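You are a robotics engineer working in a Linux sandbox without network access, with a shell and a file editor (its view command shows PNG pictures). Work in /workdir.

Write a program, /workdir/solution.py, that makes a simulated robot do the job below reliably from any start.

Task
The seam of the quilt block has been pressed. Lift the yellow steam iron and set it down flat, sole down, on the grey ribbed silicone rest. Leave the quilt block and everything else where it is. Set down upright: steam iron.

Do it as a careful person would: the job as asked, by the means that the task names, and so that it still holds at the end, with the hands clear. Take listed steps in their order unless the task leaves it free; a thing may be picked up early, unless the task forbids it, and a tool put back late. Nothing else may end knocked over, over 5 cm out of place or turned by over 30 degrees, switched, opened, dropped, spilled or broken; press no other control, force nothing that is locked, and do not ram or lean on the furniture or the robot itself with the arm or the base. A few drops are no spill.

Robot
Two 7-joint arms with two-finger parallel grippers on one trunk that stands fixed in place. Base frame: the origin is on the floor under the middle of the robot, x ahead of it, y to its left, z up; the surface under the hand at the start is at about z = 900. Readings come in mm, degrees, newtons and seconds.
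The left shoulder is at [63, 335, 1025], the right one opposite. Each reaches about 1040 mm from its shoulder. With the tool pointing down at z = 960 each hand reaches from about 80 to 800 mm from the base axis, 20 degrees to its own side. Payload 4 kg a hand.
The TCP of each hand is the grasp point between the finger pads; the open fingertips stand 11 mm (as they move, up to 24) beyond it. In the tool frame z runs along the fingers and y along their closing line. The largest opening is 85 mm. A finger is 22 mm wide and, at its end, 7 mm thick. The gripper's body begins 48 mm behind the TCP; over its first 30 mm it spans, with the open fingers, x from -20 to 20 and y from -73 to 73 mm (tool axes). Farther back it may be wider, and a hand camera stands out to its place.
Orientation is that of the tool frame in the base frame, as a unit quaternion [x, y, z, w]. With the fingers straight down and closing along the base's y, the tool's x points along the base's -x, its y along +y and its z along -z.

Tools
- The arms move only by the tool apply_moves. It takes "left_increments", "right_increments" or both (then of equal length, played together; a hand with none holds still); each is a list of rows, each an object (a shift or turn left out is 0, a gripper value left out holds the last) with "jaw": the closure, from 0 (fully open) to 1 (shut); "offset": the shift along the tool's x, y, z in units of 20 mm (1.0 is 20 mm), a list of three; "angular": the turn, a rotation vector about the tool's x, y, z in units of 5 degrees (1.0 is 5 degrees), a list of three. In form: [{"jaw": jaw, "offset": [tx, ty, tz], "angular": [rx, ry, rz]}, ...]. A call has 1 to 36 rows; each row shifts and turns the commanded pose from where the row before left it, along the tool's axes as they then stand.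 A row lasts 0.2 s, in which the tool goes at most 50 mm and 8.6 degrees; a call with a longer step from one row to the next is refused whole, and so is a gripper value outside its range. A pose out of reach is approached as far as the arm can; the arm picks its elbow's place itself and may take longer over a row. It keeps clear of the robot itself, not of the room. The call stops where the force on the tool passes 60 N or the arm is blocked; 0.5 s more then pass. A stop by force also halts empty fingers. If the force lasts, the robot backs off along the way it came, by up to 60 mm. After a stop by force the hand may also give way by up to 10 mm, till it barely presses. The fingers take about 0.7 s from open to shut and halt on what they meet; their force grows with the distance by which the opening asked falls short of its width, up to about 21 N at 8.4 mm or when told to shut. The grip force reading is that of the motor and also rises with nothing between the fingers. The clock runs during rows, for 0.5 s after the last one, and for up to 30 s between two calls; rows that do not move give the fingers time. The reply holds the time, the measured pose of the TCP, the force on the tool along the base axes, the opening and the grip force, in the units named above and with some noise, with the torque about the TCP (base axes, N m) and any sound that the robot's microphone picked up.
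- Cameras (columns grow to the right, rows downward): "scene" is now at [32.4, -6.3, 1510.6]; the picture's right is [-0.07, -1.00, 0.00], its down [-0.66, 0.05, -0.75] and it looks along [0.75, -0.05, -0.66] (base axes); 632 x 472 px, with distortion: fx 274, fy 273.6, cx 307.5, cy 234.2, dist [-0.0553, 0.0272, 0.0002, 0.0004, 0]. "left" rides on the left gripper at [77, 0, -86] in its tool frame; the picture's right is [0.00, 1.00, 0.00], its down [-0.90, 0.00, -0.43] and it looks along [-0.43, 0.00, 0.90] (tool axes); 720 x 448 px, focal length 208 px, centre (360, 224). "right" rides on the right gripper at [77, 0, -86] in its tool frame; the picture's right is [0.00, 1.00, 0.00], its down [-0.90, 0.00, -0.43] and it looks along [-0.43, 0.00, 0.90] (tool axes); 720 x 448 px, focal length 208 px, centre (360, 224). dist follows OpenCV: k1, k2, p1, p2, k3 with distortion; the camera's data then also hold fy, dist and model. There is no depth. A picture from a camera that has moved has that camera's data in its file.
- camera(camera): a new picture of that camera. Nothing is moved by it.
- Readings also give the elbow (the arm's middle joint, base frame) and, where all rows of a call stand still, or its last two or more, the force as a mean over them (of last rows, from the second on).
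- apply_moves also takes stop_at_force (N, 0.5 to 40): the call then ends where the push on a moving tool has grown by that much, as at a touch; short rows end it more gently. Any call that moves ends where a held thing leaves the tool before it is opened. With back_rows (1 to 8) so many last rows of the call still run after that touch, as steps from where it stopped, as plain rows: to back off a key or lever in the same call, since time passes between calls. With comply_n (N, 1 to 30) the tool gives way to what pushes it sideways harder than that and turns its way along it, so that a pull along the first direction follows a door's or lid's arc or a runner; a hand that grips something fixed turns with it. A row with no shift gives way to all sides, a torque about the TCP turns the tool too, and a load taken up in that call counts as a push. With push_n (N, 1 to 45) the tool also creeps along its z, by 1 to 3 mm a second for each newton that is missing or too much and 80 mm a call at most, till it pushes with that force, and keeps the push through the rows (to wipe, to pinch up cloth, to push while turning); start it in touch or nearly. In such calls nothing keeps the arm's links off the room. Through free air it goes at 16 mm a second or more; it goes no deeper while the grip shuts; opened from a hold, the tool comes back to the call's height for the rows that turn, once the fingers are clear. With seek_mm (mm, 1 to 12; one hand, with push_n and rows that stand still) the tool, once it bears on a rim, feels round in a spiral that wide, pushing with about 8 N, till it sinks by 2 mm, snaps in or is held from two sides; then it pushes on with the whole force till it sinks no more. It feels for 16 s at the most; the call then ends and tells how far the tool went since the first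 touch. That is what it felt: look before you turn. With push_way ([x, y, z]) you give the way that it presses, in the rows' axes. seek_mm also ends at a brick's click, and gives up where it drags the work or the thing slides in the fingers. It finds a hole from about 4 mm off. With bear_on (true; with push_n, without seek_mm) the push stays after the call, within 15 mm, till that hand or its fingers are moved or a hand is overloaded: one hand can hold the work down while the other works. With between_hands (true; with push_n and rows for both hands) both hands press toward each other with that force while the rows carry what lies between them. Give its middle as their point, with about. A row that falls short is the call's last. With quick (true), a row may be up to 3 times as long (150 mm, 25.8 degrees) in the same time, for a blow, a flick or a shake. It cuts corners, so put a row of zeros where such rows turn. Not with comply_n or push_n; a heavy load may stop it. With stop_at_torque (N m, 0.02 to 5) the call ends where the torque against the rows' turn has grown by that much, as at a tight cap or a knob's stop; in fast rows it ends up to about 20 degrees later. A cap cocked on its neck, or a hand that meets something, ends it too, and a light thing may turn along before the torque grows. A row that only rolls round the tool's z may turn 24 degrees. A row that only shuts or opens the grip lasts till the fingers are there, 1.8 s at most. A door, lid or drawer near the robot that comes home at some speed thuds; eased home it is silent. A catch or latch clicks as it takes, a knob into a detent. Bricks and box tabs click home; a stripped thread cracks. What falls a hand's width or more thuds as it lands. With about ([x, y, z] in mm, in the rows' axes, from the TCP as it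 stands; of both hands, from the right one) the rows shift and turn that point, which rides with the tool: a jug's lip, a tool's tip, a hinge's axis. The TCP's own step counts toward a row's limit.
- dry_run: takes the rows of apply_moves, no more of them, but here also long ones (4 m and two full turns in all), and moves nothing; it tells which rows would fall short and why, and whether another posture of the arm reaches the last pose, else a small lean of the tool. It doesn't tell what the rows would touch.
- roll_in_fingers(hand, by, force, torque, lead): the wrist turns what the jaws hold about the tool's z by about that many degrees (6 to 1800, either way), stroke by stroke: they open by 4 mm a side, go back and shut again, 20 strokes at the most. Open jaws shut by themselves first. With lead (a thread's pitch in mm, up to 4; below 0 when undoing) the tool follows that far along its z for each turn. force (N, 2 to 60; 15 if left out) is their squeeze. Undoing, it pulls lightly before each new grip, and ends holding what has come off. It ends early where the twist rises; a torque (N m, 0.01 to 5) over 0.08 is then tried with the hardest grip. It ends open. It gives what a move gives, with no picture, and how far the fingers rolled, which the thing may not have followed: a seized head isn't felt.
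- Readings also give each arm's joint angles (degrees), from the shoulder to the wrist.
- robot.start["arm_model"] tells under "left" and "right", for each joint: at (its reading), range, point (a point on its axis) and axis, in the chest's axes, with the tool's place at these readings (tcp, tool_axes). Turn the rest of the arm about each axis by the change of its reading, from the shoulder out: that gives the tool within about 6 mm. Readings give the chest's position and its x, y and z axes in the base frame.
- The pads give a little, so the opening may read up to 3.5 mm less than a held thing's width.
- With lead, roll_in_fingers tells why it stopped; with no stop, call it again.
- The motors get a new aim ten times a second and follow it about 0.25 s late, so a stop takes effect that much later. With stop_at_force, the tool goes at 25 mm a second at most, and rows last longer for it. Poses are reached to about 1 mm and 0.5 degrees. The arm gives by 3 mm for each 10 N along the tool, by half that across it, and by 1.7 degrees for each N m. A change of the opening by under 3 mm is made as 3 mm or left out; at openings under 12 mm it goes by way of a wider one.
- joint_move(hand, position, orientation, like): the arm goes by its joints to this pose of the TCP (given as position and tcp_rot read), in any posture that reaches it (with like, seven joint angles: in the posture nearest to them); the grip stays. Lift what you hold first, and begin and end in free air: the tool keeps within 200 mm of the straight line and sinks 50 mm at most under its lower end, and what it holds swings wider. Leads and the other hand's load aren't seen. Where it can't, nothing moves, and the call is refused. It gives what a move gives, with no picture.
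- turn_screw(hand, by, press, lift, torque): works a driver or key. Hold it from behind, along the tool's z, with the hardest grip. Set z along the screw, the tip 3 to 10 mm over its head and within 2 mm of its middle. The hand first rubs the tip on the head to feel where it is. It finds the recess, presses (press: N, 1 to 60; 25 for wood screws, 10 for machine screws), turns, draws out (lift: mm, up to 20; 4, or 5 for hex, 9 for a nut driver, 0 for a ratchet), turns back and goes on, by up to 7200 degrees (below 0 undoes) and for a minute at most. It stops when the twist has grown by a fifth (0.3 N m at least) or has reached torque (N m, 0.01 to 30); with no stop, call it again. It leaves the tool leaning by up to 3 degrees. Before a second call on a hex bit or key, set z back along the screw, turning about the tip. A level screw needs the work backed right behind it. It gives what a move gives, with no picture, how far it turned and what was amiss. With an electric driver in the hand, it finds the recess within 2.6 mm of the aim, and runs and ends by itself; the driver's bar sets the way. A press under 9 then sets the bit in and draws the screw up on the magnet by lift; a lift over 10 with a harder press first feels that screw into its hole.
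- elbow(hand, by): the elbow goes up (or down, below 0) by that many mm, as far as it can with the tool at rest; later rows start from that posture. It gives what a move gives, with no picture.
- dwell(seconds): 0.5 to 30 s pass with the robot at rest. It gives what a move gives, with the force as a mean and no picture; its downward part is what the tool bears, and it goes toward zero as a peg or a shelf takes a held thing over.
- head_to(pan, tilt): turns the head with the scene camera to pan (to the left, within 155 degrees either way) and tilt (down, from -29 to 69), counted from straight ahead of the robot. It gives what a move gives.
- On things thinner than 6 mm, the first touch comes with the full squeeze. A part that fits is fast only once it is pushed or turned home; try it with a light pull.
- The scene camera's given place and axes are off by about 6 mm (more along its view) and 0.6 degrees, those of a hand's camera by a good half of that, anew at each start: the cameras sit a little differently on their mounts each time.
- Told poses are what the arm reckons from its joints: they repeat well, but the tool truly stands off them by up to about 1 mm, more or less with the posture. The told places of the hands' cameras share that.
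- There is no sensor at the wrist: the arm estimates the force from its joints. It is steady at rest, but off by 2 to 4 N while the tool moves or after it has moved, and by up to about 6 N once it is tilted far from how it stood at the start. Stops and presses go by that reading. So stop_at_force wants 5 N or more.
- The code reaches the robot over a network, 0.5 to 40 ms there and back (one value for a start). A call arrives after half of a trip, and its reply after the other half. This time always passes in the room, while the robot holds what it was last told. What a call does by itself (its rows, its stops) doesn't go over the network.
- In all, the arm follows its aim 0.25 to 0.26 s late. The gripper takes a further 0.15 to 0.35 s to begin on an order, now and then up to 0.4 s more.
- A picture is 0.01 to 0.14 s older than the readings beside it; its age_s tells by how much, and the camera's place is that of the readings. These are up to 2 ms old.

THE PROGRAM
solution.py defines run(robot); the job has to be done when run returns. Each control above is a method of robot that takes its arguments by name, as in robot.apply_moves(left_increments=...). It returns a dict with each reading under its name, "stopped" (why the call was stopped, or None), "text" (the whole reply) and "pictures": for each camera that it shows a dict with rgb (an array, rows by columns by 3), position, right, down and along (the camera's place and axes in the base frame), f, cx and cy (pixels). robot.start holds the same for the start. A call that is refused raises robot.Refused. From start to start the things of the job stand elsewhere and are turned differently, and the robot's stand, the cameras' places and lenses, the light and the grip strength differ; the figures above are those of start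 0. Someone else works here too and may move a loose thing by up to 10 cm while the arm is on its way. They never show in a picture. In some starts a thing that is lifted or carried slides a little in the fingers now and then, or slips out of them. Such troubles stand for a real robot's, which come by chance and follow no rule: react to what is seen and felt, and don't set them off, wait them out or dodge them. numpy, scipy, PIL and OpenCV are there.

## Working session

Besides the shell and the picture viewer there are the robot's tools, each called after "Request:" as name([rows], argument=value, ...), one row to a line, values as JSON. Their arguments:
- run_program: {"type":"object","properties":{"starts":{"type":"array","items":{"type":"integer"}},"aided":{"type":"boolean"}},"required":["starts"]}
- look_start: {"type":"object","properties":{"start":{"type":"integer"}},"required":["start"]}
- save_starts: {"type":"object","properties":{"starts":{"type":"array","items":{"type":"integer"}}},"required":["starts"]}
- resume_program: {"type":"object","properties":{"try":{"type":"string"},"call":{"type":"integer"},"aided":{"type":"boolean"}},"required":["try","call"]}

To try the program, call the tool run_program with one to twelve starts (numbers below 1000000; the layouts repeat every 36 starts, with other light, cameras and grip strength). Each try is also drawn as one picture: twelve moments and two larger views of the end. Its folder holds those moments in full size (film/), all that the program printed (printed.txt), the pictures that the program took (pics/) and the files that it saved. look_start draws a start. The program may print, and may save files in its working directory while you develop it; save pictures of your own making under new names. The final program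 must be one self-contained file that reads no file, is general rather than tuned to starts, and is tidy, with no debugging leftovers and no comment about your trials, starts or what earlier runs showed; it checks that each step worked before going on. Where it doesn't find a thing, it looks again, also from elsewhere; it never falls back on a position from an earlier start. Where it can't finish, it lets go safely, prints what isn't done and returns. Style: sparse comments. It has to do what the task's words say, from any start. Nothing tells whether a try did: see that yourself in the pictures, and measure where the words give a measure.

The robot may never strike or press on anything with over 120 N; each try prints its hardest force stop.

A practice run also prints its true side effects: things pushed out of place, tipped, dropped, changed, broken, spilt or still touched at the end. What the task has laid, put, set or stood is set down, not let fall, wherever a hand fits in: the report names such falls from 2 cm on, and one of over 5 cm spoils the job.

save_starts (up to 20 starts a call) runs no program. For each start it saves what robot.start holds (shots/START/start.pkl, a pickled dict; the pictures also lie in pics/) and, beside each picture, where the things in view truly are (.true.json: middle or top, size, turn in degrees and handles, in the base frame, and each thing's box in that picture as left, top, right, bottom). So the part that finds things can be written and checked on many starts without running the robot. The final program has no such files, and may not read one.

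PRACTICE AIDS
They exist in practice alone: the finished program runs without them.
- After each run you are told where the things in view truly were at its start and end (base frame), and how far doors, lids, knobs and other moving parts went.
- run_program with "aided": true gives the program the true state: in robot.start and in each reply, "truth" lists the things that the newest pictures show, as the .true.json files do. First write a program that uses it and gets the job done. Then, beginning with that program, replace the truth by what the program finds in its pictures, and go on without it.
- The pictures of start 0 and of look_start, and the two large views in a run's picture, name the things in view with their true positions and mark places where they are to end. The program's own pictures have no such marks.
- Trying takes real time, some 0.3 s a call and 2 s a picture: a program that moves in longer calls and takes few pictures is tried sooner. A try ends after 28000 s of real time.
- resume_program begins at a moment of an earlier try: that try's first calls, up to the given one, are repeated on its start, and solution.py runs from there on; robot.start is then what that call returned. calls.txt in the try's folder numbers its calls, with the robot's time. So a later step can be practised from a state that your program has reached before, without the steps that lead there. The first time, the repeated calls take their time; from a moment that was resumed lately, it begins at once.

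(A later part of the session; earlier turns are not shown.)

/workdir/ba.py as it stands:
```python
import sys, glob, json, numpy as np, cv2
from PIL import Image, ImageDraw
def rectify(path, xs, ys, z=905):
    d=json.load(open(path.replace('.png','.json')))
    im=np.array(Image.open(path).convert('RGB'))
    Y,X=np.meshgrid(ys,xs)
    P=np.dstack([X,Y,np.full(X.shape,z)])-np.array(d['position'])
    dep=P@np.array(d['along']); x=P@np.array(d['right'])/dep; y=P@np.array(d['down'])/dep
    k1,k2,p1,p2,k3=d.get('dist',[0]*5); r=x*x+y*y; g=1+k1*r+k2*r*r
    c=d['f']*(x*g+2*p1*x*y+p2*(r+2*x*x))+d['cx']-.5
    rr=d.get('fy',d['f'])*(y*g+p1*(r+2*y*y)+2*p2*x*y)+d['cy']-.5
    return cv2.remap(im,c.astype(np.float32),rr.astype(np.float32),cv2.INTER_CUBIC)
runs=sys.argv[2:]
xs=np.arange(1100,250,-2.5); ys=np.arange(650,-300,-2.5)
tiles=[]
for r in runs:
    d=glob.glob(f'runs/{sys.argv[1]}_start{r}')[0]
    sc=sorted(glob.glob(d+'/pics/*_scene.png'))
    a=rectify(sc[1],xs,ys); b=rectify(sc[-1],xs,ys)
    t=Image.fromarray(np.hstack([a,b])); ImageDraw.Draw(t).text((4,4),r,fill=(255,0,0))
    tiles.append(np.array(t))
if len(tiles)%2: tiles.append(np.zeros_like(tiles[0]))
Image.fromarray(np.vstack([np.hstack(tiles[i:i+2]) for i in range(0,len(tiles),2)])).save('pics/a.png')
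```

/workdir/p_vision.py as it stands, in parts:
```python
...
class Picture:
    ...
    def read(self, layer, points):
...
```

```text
truly, at the start (base frame, mm): steam iron middle [841.0, -140.0, 997.0], turned 52.0 degrees; silicone iron rest middle [418.0, 181.0, 903.0], turned 27.0 degrees; iron cord middle [619.0, 165.0, 921.0]; iron heat dial middle [764.0, -237.0, 1073.0], turned to 0.0 degrees (shut 0.0, open 210.0); leaf print cotton middle [766.0, 369.0, 912.0], its own corners [[711.0, 326.0, 903.0], [737.0, 255.0, 905.0], [881.0, 353.0, 908.0], [768.0, 513.0, 900.0]], 52% lying open
truly, at the end (base frame, mm): steam iron middle [411.0, 189.0, 977.0], turned -63.0 degrees; silicone iron rest middle [418.0, 181.0, 903.0], turned 27.0 degrees; iron heat dial middle [354.0, 299.0, 1053.0], turned to 0.0 degrees (shut 0.0, open 210.0); iron filler lid middle [453.0, 108.0, 1012.0], turned to -0.0 degrees (shut 0.0, open 88.0); iron cord middle [498.0, 512.0, 912.0]; iron steam button middle [433.0, 170.0, 1042.0], slid to -0.0 (shut 0.0, open 4.0); iron spray button middle [414.0, 160.0, 1042.0], slid to -0.0 (shut 0.0, open 4.0); sewn centre patches middle [833.0, -81.0, 926.0], its own corners [[799.0, -55.0, 926.0], [810.0, -117.0, 926.0], [867.0, -108.0, 926.0], [857.0, -45.0, 926.0]], 100% lying open; started quilt block middle [852.0, -91.0, 926.0], its own corners [[750.0, -17.0, 926.0], [779.0, -193.0, 926.0], [954.0, -164.0, 930.0], [925.0, 12.0, 926.0]], 100% lying open; sewn leaf patch middle [876.0, -74.0, 926.0], its own corners [[858.0, -45.0, 926.0], [868.0, -108.0, 926.0], [894.0, -104.0, 926.0], [883.0, -41.0, 926.0]], 100% lying open; pressing board middle [884.0, -10.0, 914.0], turned -91.0 degrees; iron plug middle [750.0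, 508.0, 955.0], turned 0.0 degrees; checked fabric strip middle [683.0, -382.0, 903.0], its own corners [[638.0, -351.0, 903.0], [638.0, -389.0, 903.0], [729.0, -410.0, 903.0], [728.0, -373.0, 903.0]], 100% lying open; flowered fabric strip middle [685.0, -387.0, 904.0], its own corners [[639.0, -357.0, 904.0], [640.0, -394.0, 904.0], [730.0, -415.0, 903.0], [729.0, -378.0, 903.0]], 100% lying open; dotted fabric strip middle [686.0, -390.0, 906.0], its own corners [[637.0, -366.0, 906.0], [643.0, -402.0, 903.0], [735.0, -413.0, 904.0], [729.0, -376.0, 903.0]], 100% lying open
truly, parts that move: iron heat dial turns from 0 (shut) to 210 (open) degrees: 0 at the start, 0 to 0 on the way, 0 at the end; thread tension dial turns from -90 (shut) to 90 (open) degrees: -0 at the start, -0 to -0 on the way, -0 at the end; presser foot lever turns from 0 (shut) to 50 (open) degrees: 49.4 at the start, 49.4 to 49.4 on the way, 49.4 at the end; bobbin cover slides from 0 (shut) to 45 (open) mm: 0 at the start, 0 to 0 on the way, 0 at the end; iron steam button slides from 0 (shut) to 4 (open) mm: -0 at the start, -0 to -0 on the way, -0 at the end; iron spray button slides from 0 (shut) to 4 (open) mm: -0 at the start, -0 to -0 on the way, -0 at the end; iron filler lid turns from 0 (shut) to 88 (open) degrees: -0 at the start, -0 to -0 on the way, -0 at the end
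The iron stands flat on its rest.

start 2023: the program ran to its end; ended at 102 s after 70 calls; force stops 0; side effects: none; picture: runs/036_start2023/film.png
truly, at the start (base frame, mm): steam iron middle [841.0, -140.0, 997.0], turned 52.0 degrees; silicone iron rest middle [389.0, 142.0, 903.0], turned -178.0 degrees; iron cord middle [619.0, 165.0, 921.0]; iron heat dial middle [764.0, -237.0, 1073.0], turned to 0.0 degrees (shut 0.0, open 210.0); checked fabric strip middle [683.0, -382.0, 903.0], its own corners [[638.0, -351.0, 903.0], [638.0, -389.0, 903.0], [729.0, -410.0, 903.0], [728.0, -373.0, 903.0]], 100% lying open; flowered fabric strip middle [684.0, -387.0, 904.0], its own corners [[639.0, -357.0, 904.0], [640.0, -394.0, 904.0], [730.0, -415.0, 903.0], [729.0, -378.0, 903.0]], 100% lying open; dotted fabric strip middle [686.0, -390.0, 906.0], its own corners [[637.0, -367.0, 906.0], [642.0, -402.0, 903.0], [735.0, -413.0, 904.0], [729.0, -376.0, 903.0]], 100% lying open
truly, at the end (base frame, mm): steam iron middle [389.0, 153.0, 977.0], turned -87.0 degrees; silicone iron rest middle [389.0, 142.0, 903.0], turned -178.0 degrees; iron heat dial middle [383.0, 276.0, 1053.0], turned to 0.0 degrees (shut 0.0, open 210.0); iron cord middle [502.0, 461.0, 920.0]; iron filler lid middle [393.0, 61.0, 1012.0], turned to -0.0 degrees (shut 0.0, open 88.0); iron steam button middle [401.0, 126.0, 1042.0], slid to -0.0 (shut 0.0, open 4.0); iron spray button middle [380.0, 125.0, 1042.0], slid to -0.0 (shut 0.0, open 4.0); iron plug middle [750.0, 508.0, 955.0], turned 0.0 degrees; leaf print cotton middle [766.0, 369.0, 912.0], its own corners [[711.0, 326.0, 903.0], [737.0, 255.0, 905.0], [881.0, 353.0, 908.0], [768.0, 513.0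, 900.0]], 52% lying open; checked fabric strip middle [683.0, -382.0, 903.0], its own corners [[638.0, -351.0, 903.0], [638.0, -389.0, 903.0], [729.0, -410.0, 903.0], [728.0, -373.0, 903.0]], 100% lying open; flowered fabric strip middle [684.0, -387.0, 904.0], its own corners [[639.0, -357.0, 904.0], [640.0, -394.0, 904.0], [730.0, -415.0, 903.0], [729.0, -378.0, 903.0]], 100% lying open; dotted fabric strip middle [686.0, -390.0, 906.0], its own corners [[637.0, -367.0, 906.0], [642.0, -402.0, 903.0], [735.0, -413.0, 904.0], [729.0, -376.0, 903.0]], 100% lying open; sewn centre patches middle [833.0, -81.0, 926.0], its own corners [[799.0, -55.0, 926.0], [810.0, -118.0, 926.0], [867.0, -108.0, 926.0], [857.0, -45.0, 926.0]], 100% lying open; started quilt block middle [852.0, -91.0, 926.0], its own corners [[750.0, -18.0, 926.0], [779.0, -193.0, 926.0], [954.0, -164.0, 930.0], [925.0, 11.0, 926.0]], 100% lying open; sewn leaf patch middle [876.0, -75.0, 926.0], its own corners [[858.0, -45.0, 926.0], [868.0, -108.0, 926.0], [894.0, -104.0, 926.0], [883.0, -41.0, 926.0]], 100% lying open
truly, parts that move: iron heat dial turns from 0 (shut) to 210 (open) degrees: 0 at the start, 0 to 0 on the way, 0 at the end; thread tension dial turns from -90 (shut) to 90 (open) degrees: -0 at the start, -0 to -0 on the way, -0 at the end; iron steam button slides from 0 (shut) to 4 (open) mm: -0 at the start, -0 to -0 on the way, -0 at the end; iron spray button slides from 0 (shut) to 4 (open) mm: -0 at the start, -0 to -0 on the way, -0 at the end; iron filler lid turns from 0 (shut) to 88 (open) degrees: -0 at the start, -0 to -0 on the way, -0 at the end; bobbin cover slides from 0 (shut) to 45 (open) mm: 0 at the start, 0 to 0 on the way, 0 at the end
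The iron stands flat on its rest.

start 2024: the program ran to its end; ended at 131 s after 92 calls; force stops 0; side effects: none; picture: runs/036_start2024/film.png
truly, at the start (base frame, mm): steam iron middle [891.0, -90.0, 997.0], turned 52.0 degrees; silicone iron rest middle [418.0, 327.0, 903.0], turned 172.0 degrees; iron cord middle [669.0, 215.0, 921.0]
truly, at the end (base frame, mm): steam iron middle [421.0, 338.0, 977.0], turned -98.0 degrees; silicone iron rest middle [418.0, 327.0, 903.0], turned 172.0 degrees; iron heat dial middle [438.0, 460.0, 1053.0], turned to 0.0 degrees (shut 0.0, open 210.0); iron spray button middle [407.0, 312.0, 1042.0], slid to -0.0 (shut 0.0, open 4.0); iron steam button middle [428.0, 309.0, 1042.0], slid to -0.0 (shut 0.0, open 4.0); iron filler lid middle [409.0, 247.0, 1012.0], turned to -0.0 degrees (shut 0.0, open 88.0); iron cord middle [626.0, 390.0, 921.0]; iron plug middle [800.0, 558.0, 955.0], turned 0.0 degrees
truly, parts that move: thread tension dial turns from -90 (shut) to 90 (open) degrees: -0 at the start, -0 to -0 on the way, -0 at the end; iron heat dial turns from 0 (shut) to 210 (open) degrees: 0 at the start, 0 to 0 on the way, 0 at the end; iron steam button slides from 0 (shut) to 4 (open) mm: -0 at the start, -0 to -0 on the way, -0 at the end; iron spray button slides from 0 (shut) to 4 (open) mm: -0 at the start, -0 to -0 on the way, -0 at the end; iron filler lid turns from 0 (shut) to 88 (open) degrees: -0 at the start, -0 to -0 on the way, -0 at the end; bobbin cover slides from 0 (shut) to 45 (open) mm: 0 at the start, 0 to 0 on the way, 0 at the end
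The iron stands flat on its rest.

start 2025: the program ran to its end; ended at 131 s after 92 calls; force stops 0; side effects: none; picture: runs/036_start2025/film.png
truly, at the start (base frame, mm): steam iron middle [841.0, -90.0, 997.0], turned 52.0 degrees; silicone iron rest middle [380.0, 218.0, 903.0], turned 176.0 degrees; iron heat dial middle [764.0, -187.0, 1073.0], turned to 0.0 degrees (shut 0.0, open 210.0); checked fabric strip middle [683.0, -332.0, 903.0], its own corners [[638.0, -301.0, 903.0], [638.0, -339.0, 903.0], [729.0, -360.0, 903.0], [728.0, -323.0, 903.0]], 100% lying open; flowered fabric strip middle [684.0, -337.0, 904.0], its own corners [[639.0, -307.0, 904.0], [640.0, -344.0, 904.0], [730.0, -365.0, 903.0], [729.0, -328.0, 903.0]], 100% lying open; dotted fabric strip middle [686.0, -340.0, 906.0], its own corners [[637.0, -317.0, 906.0], [642.0, -352.0, 903.0], [735.0, -363.0, 904.0], [729.0, -326.0, 903.0]], 100% lying open; iron cord middle [619.0, 215.0, 921.0]; pale dotted fabric strip middle [683.0, -417.0, 903.0], its own corners [[629.0, -383.0, 903.0], [628.0, -420.0, 903.0], [737.0, -449.0, 903.0], [738.0, -411.0, 903.0]], 100% lying open; pale flowered fabric strip middle [685.0, -421.0, 904.0], its own corners [[627.0, -394.0, 904.0], [631.0, -431.0, 903.0], [742.0, -446.0, 903.0], [739.0, -408.0, 903.0]], 100% lying open; plain fabric strip middle [686.0, -425.0, 905.0], its own corners [[628.0, -401.0, 907.0], [632.0, -436.0, 903.0], [744.0, -448.0, 903.0], [740.0, -411.0, 904.0]], 100% lying open; iron steam button middle [850.0, -62.0, 1063.0], slid to -0.0 (shut 0.0, open 4.0)
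truly, at the end (base frame, mm): steam iron middle [379.0, 230.0, 977.0], turned -93.0 degrees; silicone iron rest middle [380.0, 218.0, 903.0], turned 176.0 degrees; iron heat dial middle [385.0, 354.0, 1053.0], turned to 0.0 degrees (shut 0.0, open 210.0); iron cord middle [516.0, 540.0, 916.0]; iron filler lid middle [375.0, 139.0, 1012.0], turned to -0.0 degrees (shut 0.0, open 88.0); iron steam button middle [388.0, 202.0, 1042.0], slid to -0.0 (shut 0.0, open 4.0); iron spray button middle [367.0, 203.0, 1042.0], slid to -0.0 (shut 0.0, open 4.0); iron plug middle [750.0, 558.0, 955.0], turned 0.0 degrees; leaf print cotton middle [766.0, 419.0, 912.0], its own corners [[711.0, 376.0, 903.0], [737.0, 305.0, 905.0], [881.0, 403.0, 908.0], [768.0, 563.0, 900.0]], 52% lying open; checked fabric strip middle [683.0, -332.0, 903.0], its own corners [[638.0, -301.0, 903.0], [638.0, -339.0, 903.0], [729.0, -360.0, 903.0], [728.0, -323.0, 903.0]], 100% lying open; flowered fabric strip middle [684.0, -337.0, 904.0], its own corners [[639.0, -307.0, 904.0], [640.0, -344.0, 904.0], [730.0, -365.0, 903.0], [729.0, -328.0, 903.0]], 100% lying open; dotted fabric strip middle [686.0, -340.0, 906.0], its own corners [[637.0, -317.0, 906.0], [642.0, -352.0, 903.0], [735.0, -363.0, 904.0], [729.0, -326.0, 903.0]], 100% lying open; sewn centre patches middle [833.0, -31.0, 926.0], its own corners [[799.0, -5.0, 926.0], [810.0, -68.0, 926.0], [867.0, -58.0, 926.0], [857.0, 5.0, 926.0]], 100% lying open
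truly, parts that move: iron heat dial turns from 0 (shut) to 210 (open) degrees: 0 at the start, 0 to 0 on the way, 0 at the end; iron steam button slides from 0 (shut) to 4 (open) mm: -0 at the start, -0 to -0 on the way, -0 at the end; thread tension dial turns from -90 (shut) to 90 (open) degrees: -0 at the start, -0 to -0 on the way, -0 at the end; presser foot lever turns from 0 (shut) to 50 (open) degrees: 49.4 at the start, 49.4 to 49.4 on the way, 49.4 at the end; iron spray button slides from 0 (shut) to 4 (open) mm: -0 at the start, -0 to -0 on the way, -0 at the end; iron filler lid turns from 0 (shut) to 88 (open) degrees: -0 at the start, -0 to -0 on the way, -0 at the end; bobbin cover slides from 0 (shut) to 45 (open) mm: 0 at the start, 0 to 0 on the way, 0 at the end
The iron stands flat on its rest.

start 2026: the program ran to its end; ended at 147 s after 103 calls; force stops 0; side effects: none; picture: runs/036_start2026/film.png
truly, at the start (base frame, mm): steam iron middle [841.0, -90.0, 997.0], turned 52.0 degrees; silicone iron rest middle [419.0, 250.0, 903.0], turned 16.0 degrees; iron heat dial middle [764.0, -187.0, 1073.0], turned to 0.0 degrees (shut 0.0, open 210.0); checked fabric strip middle [683.0, -332.0, 903.0], its own corners [[638.0, -301.0, 903.0], [638.0, -339.0, 903.0], [729.0, -360.0, 903.0], [728.0, -323.0, 903.0]], 100% lying open; flowered fabric strip middle [684.0, -337.0, 904.0], its own corners [[639.0, -307.0, 904.0], [640.0, -344.0, 904.0], [730.0, -365.0, 903.0], [729.0, -328.0, 903.0]], 100% lying open; dotted fabric strip middle [686.0, -340.0, 906.0], its own corners [[637.0, -317.0, 906.0], [642.0, -352.0, 903.0], [735.0, -363.0, 904.0], [729.0, -326.0, 903.0]], 100% lying open; iron steam button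 middle [850.0, -62.0, 1063.0], slid to -0.0 (shut 0.0, open 4.0); iron cord middle [619.0, 215.0, 921.0]; sewn centre patches middle [833.0, -31.0, 926.0], its own corners [[799.0, -5.0, 926.0], [810.0, -68.0, 926.0], [867.0, -58.0, 926.0], [857.0, 5.0, 926.0]], 100% lying open; pale dotted fabric strip middle [683.0, -417.0, 903.0], its own corners [[629.0, -383.0, 903.0], [628.0, -420.0, 903.0], [737.0, -449.0, 903.0], [738.0, -411.0, 903.0]], 100% lying open
truly, at the end (base frame, mm): steam iron middle [415.0, 266.0, 977.0], turned -74.0 degrees; silicone iron rest middle [419.0, 250.0, 903.0], turned 16.0 degrees; iron heat dial middle [380.0, 385.0, 1053.0], turned to 0.0 degrees (shut 0.0, open 210.0); iron filler lid middle [441.0, 178.0, 1012.0], turned to -0.0 degrees (shut 0.0, open 88.0); iron cord middle [530.0, 585.0, 903.0]; iron steam button middle [433.0, 242.0, 1042.0], slid to -0.0 (shut 0.0, open 4.0); iron spray button middle [413.0, 237.0, 1042.0], slid to -0.0 (shut 0.0, open 4.0); sewn centre patches middle [833.0, -31.0, 926.0], its own corners [[799.0, -5.0, 926.0], [810.0, -68.0, 926.0], [867.0, -58.0, 926.0], [857.0, 5.0, 926.0]], 100% lying open; started quilt block middle [852.0, -41.0, 926.0], its own corners [[750.0, 33.0, 926.0], [779.0, -143.0, 926.0], [954.0, -114.0, 930.0], [925.0, 61.0, 926.0]], 100% lying open; sewn leaf patch middle [876.0, -25.0, 926.0], its own corners [[858.0, 5.0, 926.0], [868.0, -58.0, 926.0], [894.0, -54.0, 926.0], [883.0, 9.0, 926.0]], 100% lying open; iron plug middle [750.0, 558.0, 955.0], turned 0.0 degrees; pressing board middle [884.0, 40.0, 914.0], turned -91.0 degrees; checked fabric strip middle [683.0, -332.0, 903.0], its own corners [[638.0, -301.0, 903.0], [638.0, -339.0, 903.0], [729.0, -360.0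, 903.0], [728.0, -323.0, 903.0]], 100% lying open; leaf print cotton middle [766.0, 419.0, 912.0], its own corners [[711.0, 376.0, 903.0], [737.0, 305.0, 905.0], [881.0, 403.0, 908.0], [768.0, 563.0, 900.0]], 52% lying open; flowered fabric strip middle [684.0, -337.0, 904.0], its own corners [[639.0, -307.0, 904.0], [640.0, -344.0, 904.0], [730.0, -365.0, 903.0], [729.0, -328.0, 903.0]], 100% lying open; dotted fabric strip middle [686.0, -340.0, 906.0], its own corners [[637.0, -317.0, 906.0], [642.0, -352.0, 903.0], [735.0, -363.0, 904.0], [729.0, -326.0, 903.0]], 100% lying open
truly, parts that move: iron heat dial turns from 0 (shut) to 210 (open) degrees: 0 at the start, 0 to 0 on the way, 0 at the end; iron steam button slides from 0 (shut) to 4 (open) mm: -0 at the start, -0 to -0 on the way, -0 at the end; thread tension dial turns from -90 (shut) to 90 (open) degrees: -0 at the start, -0 to -0 on the way, -0 at the end; presser foot lever turns from 0 (shut) to 50 (open) degrees: 49.4 at the start, 49.4 to 49.4 on the way, 49.4 at the end; iron filler lid turns from 0 (shut) to 88 (open) degrees: -0 at the start, -0 to -0 on the way, -0 at the end; bobbin cover slides from 0 (shut) to 45 (open) mm: 0 at the start, 0 to 0 on the way, 0 at the end; iron spray button slides from 0 (shut) to 4 (open) mm: -0 at the start, -0 to -0 on the way, -0 at the end
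The iron stands flat on its rest.

start 2027: the program ran to its end; ended at 96 s after 62 calls; force stops 0; side effects: none; picture: runs/036_start2027/film.png
truly, at the start (base frame, mm): steam iron middle [891.0, -90.0, 997.0], turned 52.0 degrees; silicone iron rest middle [473.0, 65.0, 903.0], turned 17.0 degrees; iron heat dial middle [814.0, -187.0, 1073.0], turned to 0.0 degrees (shut 0.0, open 210.0); checked fabric strip middle [733.0, -332.0, 903.0], its own corners [[688.0, -301.0, 903.0], [688.0, -339.0, 903.0], [779.0, -360.0, 903.0], [778.0, -323.0, 903.0]], 100% lying open; flowered fabric strip middle [735.0, -337.0, 904.0], its own corners [[689.0, -307.0, 904.0], [690.0, -344.0, 904.0], [780.0, -365.0, 903.0], [779.0, -328.0, 903.0]], 100% lying open; iron cord middle [669.0, 215.0, 921.0]; dotted fabric strip middle [736.0, -340.0, 906.0], its own corners [[687.0, -316.0, 906.0], [693.0, -352.0, 903.0], [785.0, -363.0, 904.0], [779.0, -326.0, 903.0]], 100% lying open; pale dotted fabric strip middle [733.0, -417.0, 903.0], its own corners [[680.0, -383.0, 903.0], [678.0, -420.0, 903.0], [787.0, -448.0, 903.0], [788.0, -411.0, 903.0]], 100% lying open; pale flowered fabric strip middle [735.0, -421.0, 904.0], its own corners [[678.0, -394.0, 904.0], [681.0, -431.0, 903.0], [792.0, -445.0, 903.0], [789.0, -408.0, 903.0]], 100% lying open
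truly, at the end (base frame, mm): steam iron middle [465.0, 79.0, 977.0], turned -72.0 degrees; silicone iron rest middle [473.0, 65.0, 903.0], turned 17.0 degrees; iron heat dial middle [427.0, 197.0, 1053.0], turned to 0.0 degrees (shut 0.0, open 210.0); iron filler lid middle [493.0, -8.0, 1012.0], turned to -0.0 degrees (shut 0.0, open 88.0); iron cord middle [555.0, 462.0, 918.0]; iron steam button middle [483.0, 56.0, 1042.0], slid to -0.0 (shut 0.0, open 4.0); iron spray button middle [463.0, 50.0, 1042.0], slid to -0.0 (shut 0.0, open 4.0); checked fabric strip middle [733.0, -332.0, 903.0], its own corners [[688.0, -301.0, 903.0], [688.0, -339.0, 903.0], [779.0, -360.0, 903.0], [778.0, -323.0, 903.0]], 100% lying open; flowered fabric strip middle [735.0, -337.0, 904.0], its own corners [[689.0, -307.0, 904.0], [690.0, -344.0, 904.0], [780.0, -365.0, 903.0], [779.0, -328.0, 903.0]], 100% lying open; dotted fabric strip middle [736.0, -340.0, 906.0], its own corners [[687.0, -316.0, 906.0], [693.0, -352.0, 903.0], [785.0, -363.0, 904.0], [779.0, -326.0, 903.0]], 100% lying open; pale dotted fabric strip middle [733.0, -417.0, 903.0], its own corners [[680.0, -383.0, 903.0], [678.0, -420.0, 903.0], [787.0, -448.0, 903.0], [788.0, -411.0, 903.0]], 100% lying open; pale flowered fabric strip middle [735.0, -421.0, 904.0], its own corners [[678.0, -394.0, 904.0], [681.0, -431.0, 903.0], [792.0, -445.0, 903.0], [789.0, -408.0, 903.0]], 100% lying open; sewn centre patches middle [883.0, -31.0, 926.0], its own corners [[849.0, -5.0, 926.0], [860.0, -67.0, 926.0], [917.0, -58.0, 926.0], [907.0, 5.0, 926.0]], 100% lying open; plain fabric strip middle [736.0, -425.0, 905.0], its own corners [[678.0, -401.0, 907.0], [682.0, -436.0, 903.0], [794.0, -448.0, 903.0], [790.0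, -411.0, 904.0]], 100% lying open; started quilt block middle [902.0, -41.0, 926.0], its own corners [[800.0, 33.0, 926.0], [829.0, -143.0, 926.0], [1004.0, -114.0, 930.0], [975.0, 62.0, 926.0]], 100% lying open; thread tension dial middle [858.0, -496.0, 1140.0], turned to -0.0 degrees (shut -90.0, open 90.0)
truly, parts that move: iron heat dial turns from 0 (shut) to 210 (open) degrees: 0 at the start, 0 to 0 on the way, 0 at the end; thread tension dial turns from -90 (shut) to 90 (open) degrees: -0 at the start, -0 to -0 on the way, -0 at the end; iron steam button slides from 0 (shut) to 4 (open) mm: -0 at the start, -0 to -0 on the way, -0 at the end; iron spray button slides from 0 (shut) to 4 (open) mm: -0 at the start, -0 to -0 on the way, -0 at the end; iron filler lid turns from 0 (shut) to 88 (open) degrees: -0 at the start, -0 to -0 on the way, -0 at the end; bobbin cover slides from 0 (shut) to 45 (open) mm: 0 at the start, 0 to 0 on the way, 0 at the end
The iron stands flat on its rest.
```

```bash
cd /workdir; python3 ba.py 036 2016 2017 2018 2019 2020 2021; cp pics/a.png pics/b.png; python3 ba.py 036 2022 2023 2024 2025 2026 2027; head -c 1500 runs/036_start2026/calls.txt
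```

```text
1 4.7 s apply_moves
2 9.4 s apply_moves
3 10.5 s head_to
4 10.5 s camera
5 11.8 s head_to
6 11.8 s camera
7 17.1 s apply_moves
8 19.9 s apply_moves
9 22.2 s apply_moves
10 22.2 s camera
11 23.4 s apply_moves
12 26.3 s apply_moves
13 26.4 s camera
14 28.2 s apply_moves
15 32.2 s apply_moves
16 32.2 s camera
17 32.3 s camera
18 34.8 s apply_moves
19 36.5 s apply_moves
20 38.3 s apply_moves
21 38.3 s camera
22 39.7 s apply_moves
23 39.7 s camera
24 41.0 s apply_moves
25 43.9 s apply_moves
26 43.9 s camera
27 46.5 s apply_moves
28 48.7 s apply_moves
29 50.7 s apply_moves
30 52.1 s apply_moves
31 54.1 s apply_moves
32 55.5 s apply_moves
33 57.5 s apply_moves
34 58.8 s apply_moves
35 60.2 s apply_moves
36 61.5 s apply_moves
37 63.6 s apply_moves
38 64.9 s apply_moves
39 66.2 s apply_moves
40 67.9 s apply_moves
41 68.8 s apply_moves
42 70.2 s apply_moves
43 71.2 s apply_moves
44 71.2 s camera
45 71.3 s camera
46 75.7 s apply_moves
47 77.9 s apply_moves
48 79.6 s apply_moves
49 79.7 s camera
50 80.8 s apply_moves
51 80.8 s camera
52 82.1 s apply_moves
53 85.1 s apply_moves
54 85.1 s camera
55 87.2 s apply_moves
56 88.7 s apply_moves
57 89.6 s apply_moves
58 89.7 s camera
59 89.7 s camera
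60 90.2 s camera
61 90.3 s camera
62 92.0 s apply_moves
63 94.1 s apply_moves
64 95.0 s apply_moves
65 95.0 s camera
66 95.1 s camera
67 96.8 s apply_moves
68 96.8 s camera
69 96.8 s camera
70 98.6 s apply_moves
71 100.1 s apply_moves
72 100.1 s camera
73 100.2 s camera
74 102.2 s apply_moves
75 104.
```

View /workdir/pics/b.png

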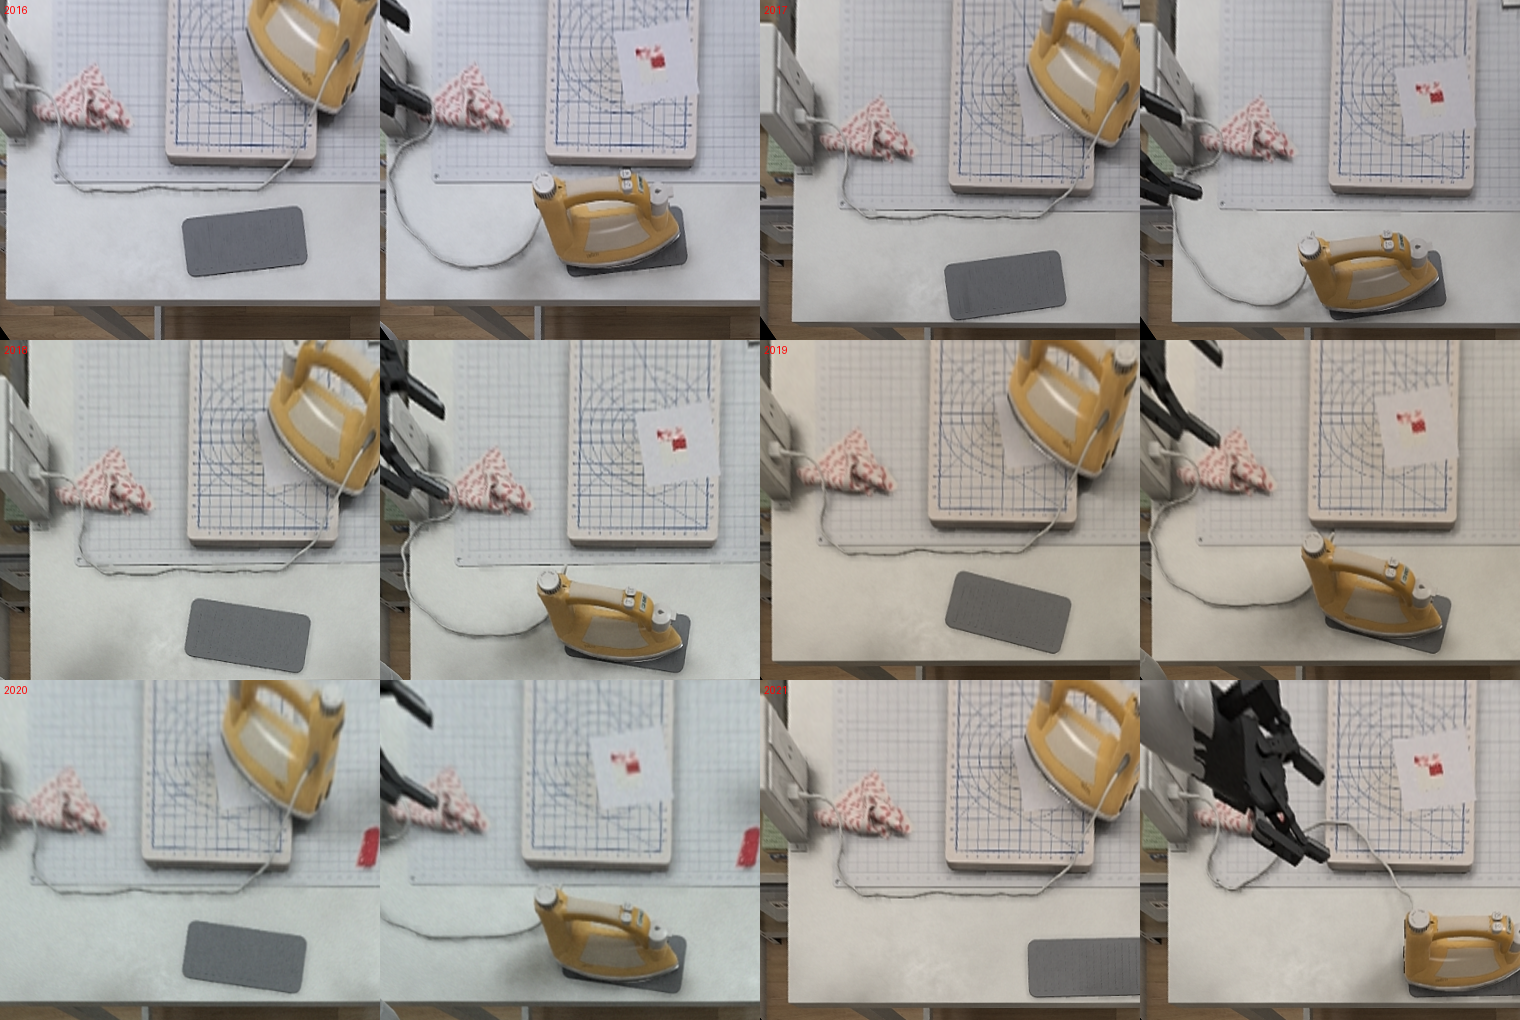

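View /workdir/pics/a.png

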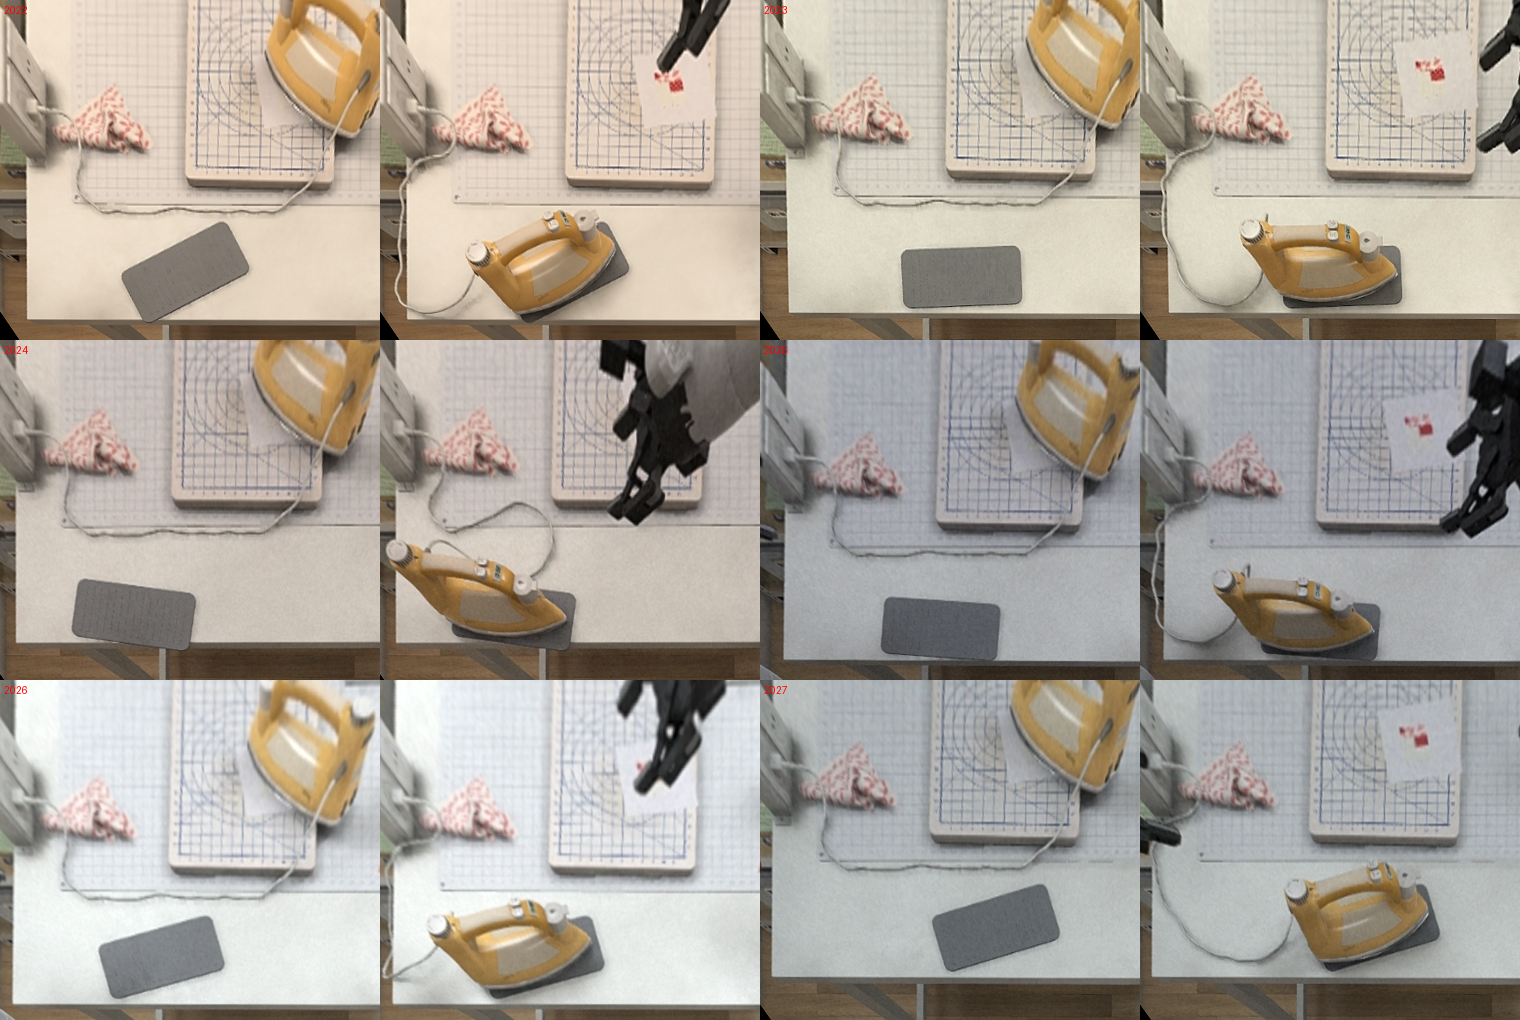

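```bash
cd /workdir; ls runs/036_start2021/pics/*.png | tr '\n' ' '; ls runs/036_start2021/film; python3 - <<'E'
import glob,numpy as np
from PIL import Image
src=open('ba.py').read().split('runs=sys.argv')[0]; exec(src)
d='runs/036_start2021/pics/'
fs=sorted(glob.glob(d+'*_scene.png'))[1:2]+sorted(glob.glob(d+'*_scene.png'))[-3:]+sorted(glob.glob(d+'*_left.png'))[-2:]
xs=np.arange(950,450,-1.6); ys=np.arange(600,0,-1.6)
t=[rectify(f,xs,ys) for f in fs]; print(fs)
Image.fromarray(np.vstack([np.hstack(t[:3]),np.hstack(t[3:])])).save('pics/a.png')
E
```

```text
runs/036_start2021/pics/000_left.png runs/036_start2021/pics/000_right.png runs/036_start2021/pics/000_scene.png runs/036_start2021/pics/005_scene.png runs/036_start2021/pics/007_scene.png runs/036_start2021/pics/013_right.png runs/036_start2021/pics/016_right.png runs/036_start2021/pics/039_scene.png runs/036_start2021/pics/040_right.png runs/036_start2021/pics/041_scene.png runs/036_start2021/pics/042_left.png runs/036_start2021/pics/052_scene.png runs/036_start2021/pics/053_right.png runs/036_start2021/pics/054_scene.png runs/036_start2021/pics/055_left.png runs/036_start2021/pics/061_right.png runs/036_start2021/pics/066_scene.png runs/036_start2021/pics/067_scene.png runs/036_start2021/pics/068_left.png runs/036_start2021/pics/069_right.png 00_0s.png
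01_10s.png
02_18s.png
03_23s.png
04_35s.png
05_47s.png
06_56s.png
07_62s.png
08_67s.png
09_74s.png
10_83s.png
11_87s.png
['runs/036_start2021/pics/005_scene.png', 'runs/036_start2021/pics/054_scene.png', 'runs/036_start2021/pics/066_scene.png', 'runs/036_start2021/pics/067_scene.png', 'runs/036_start2021/pics/055_left.png', 'runs/036_start2021/pics/068_left.png']
```

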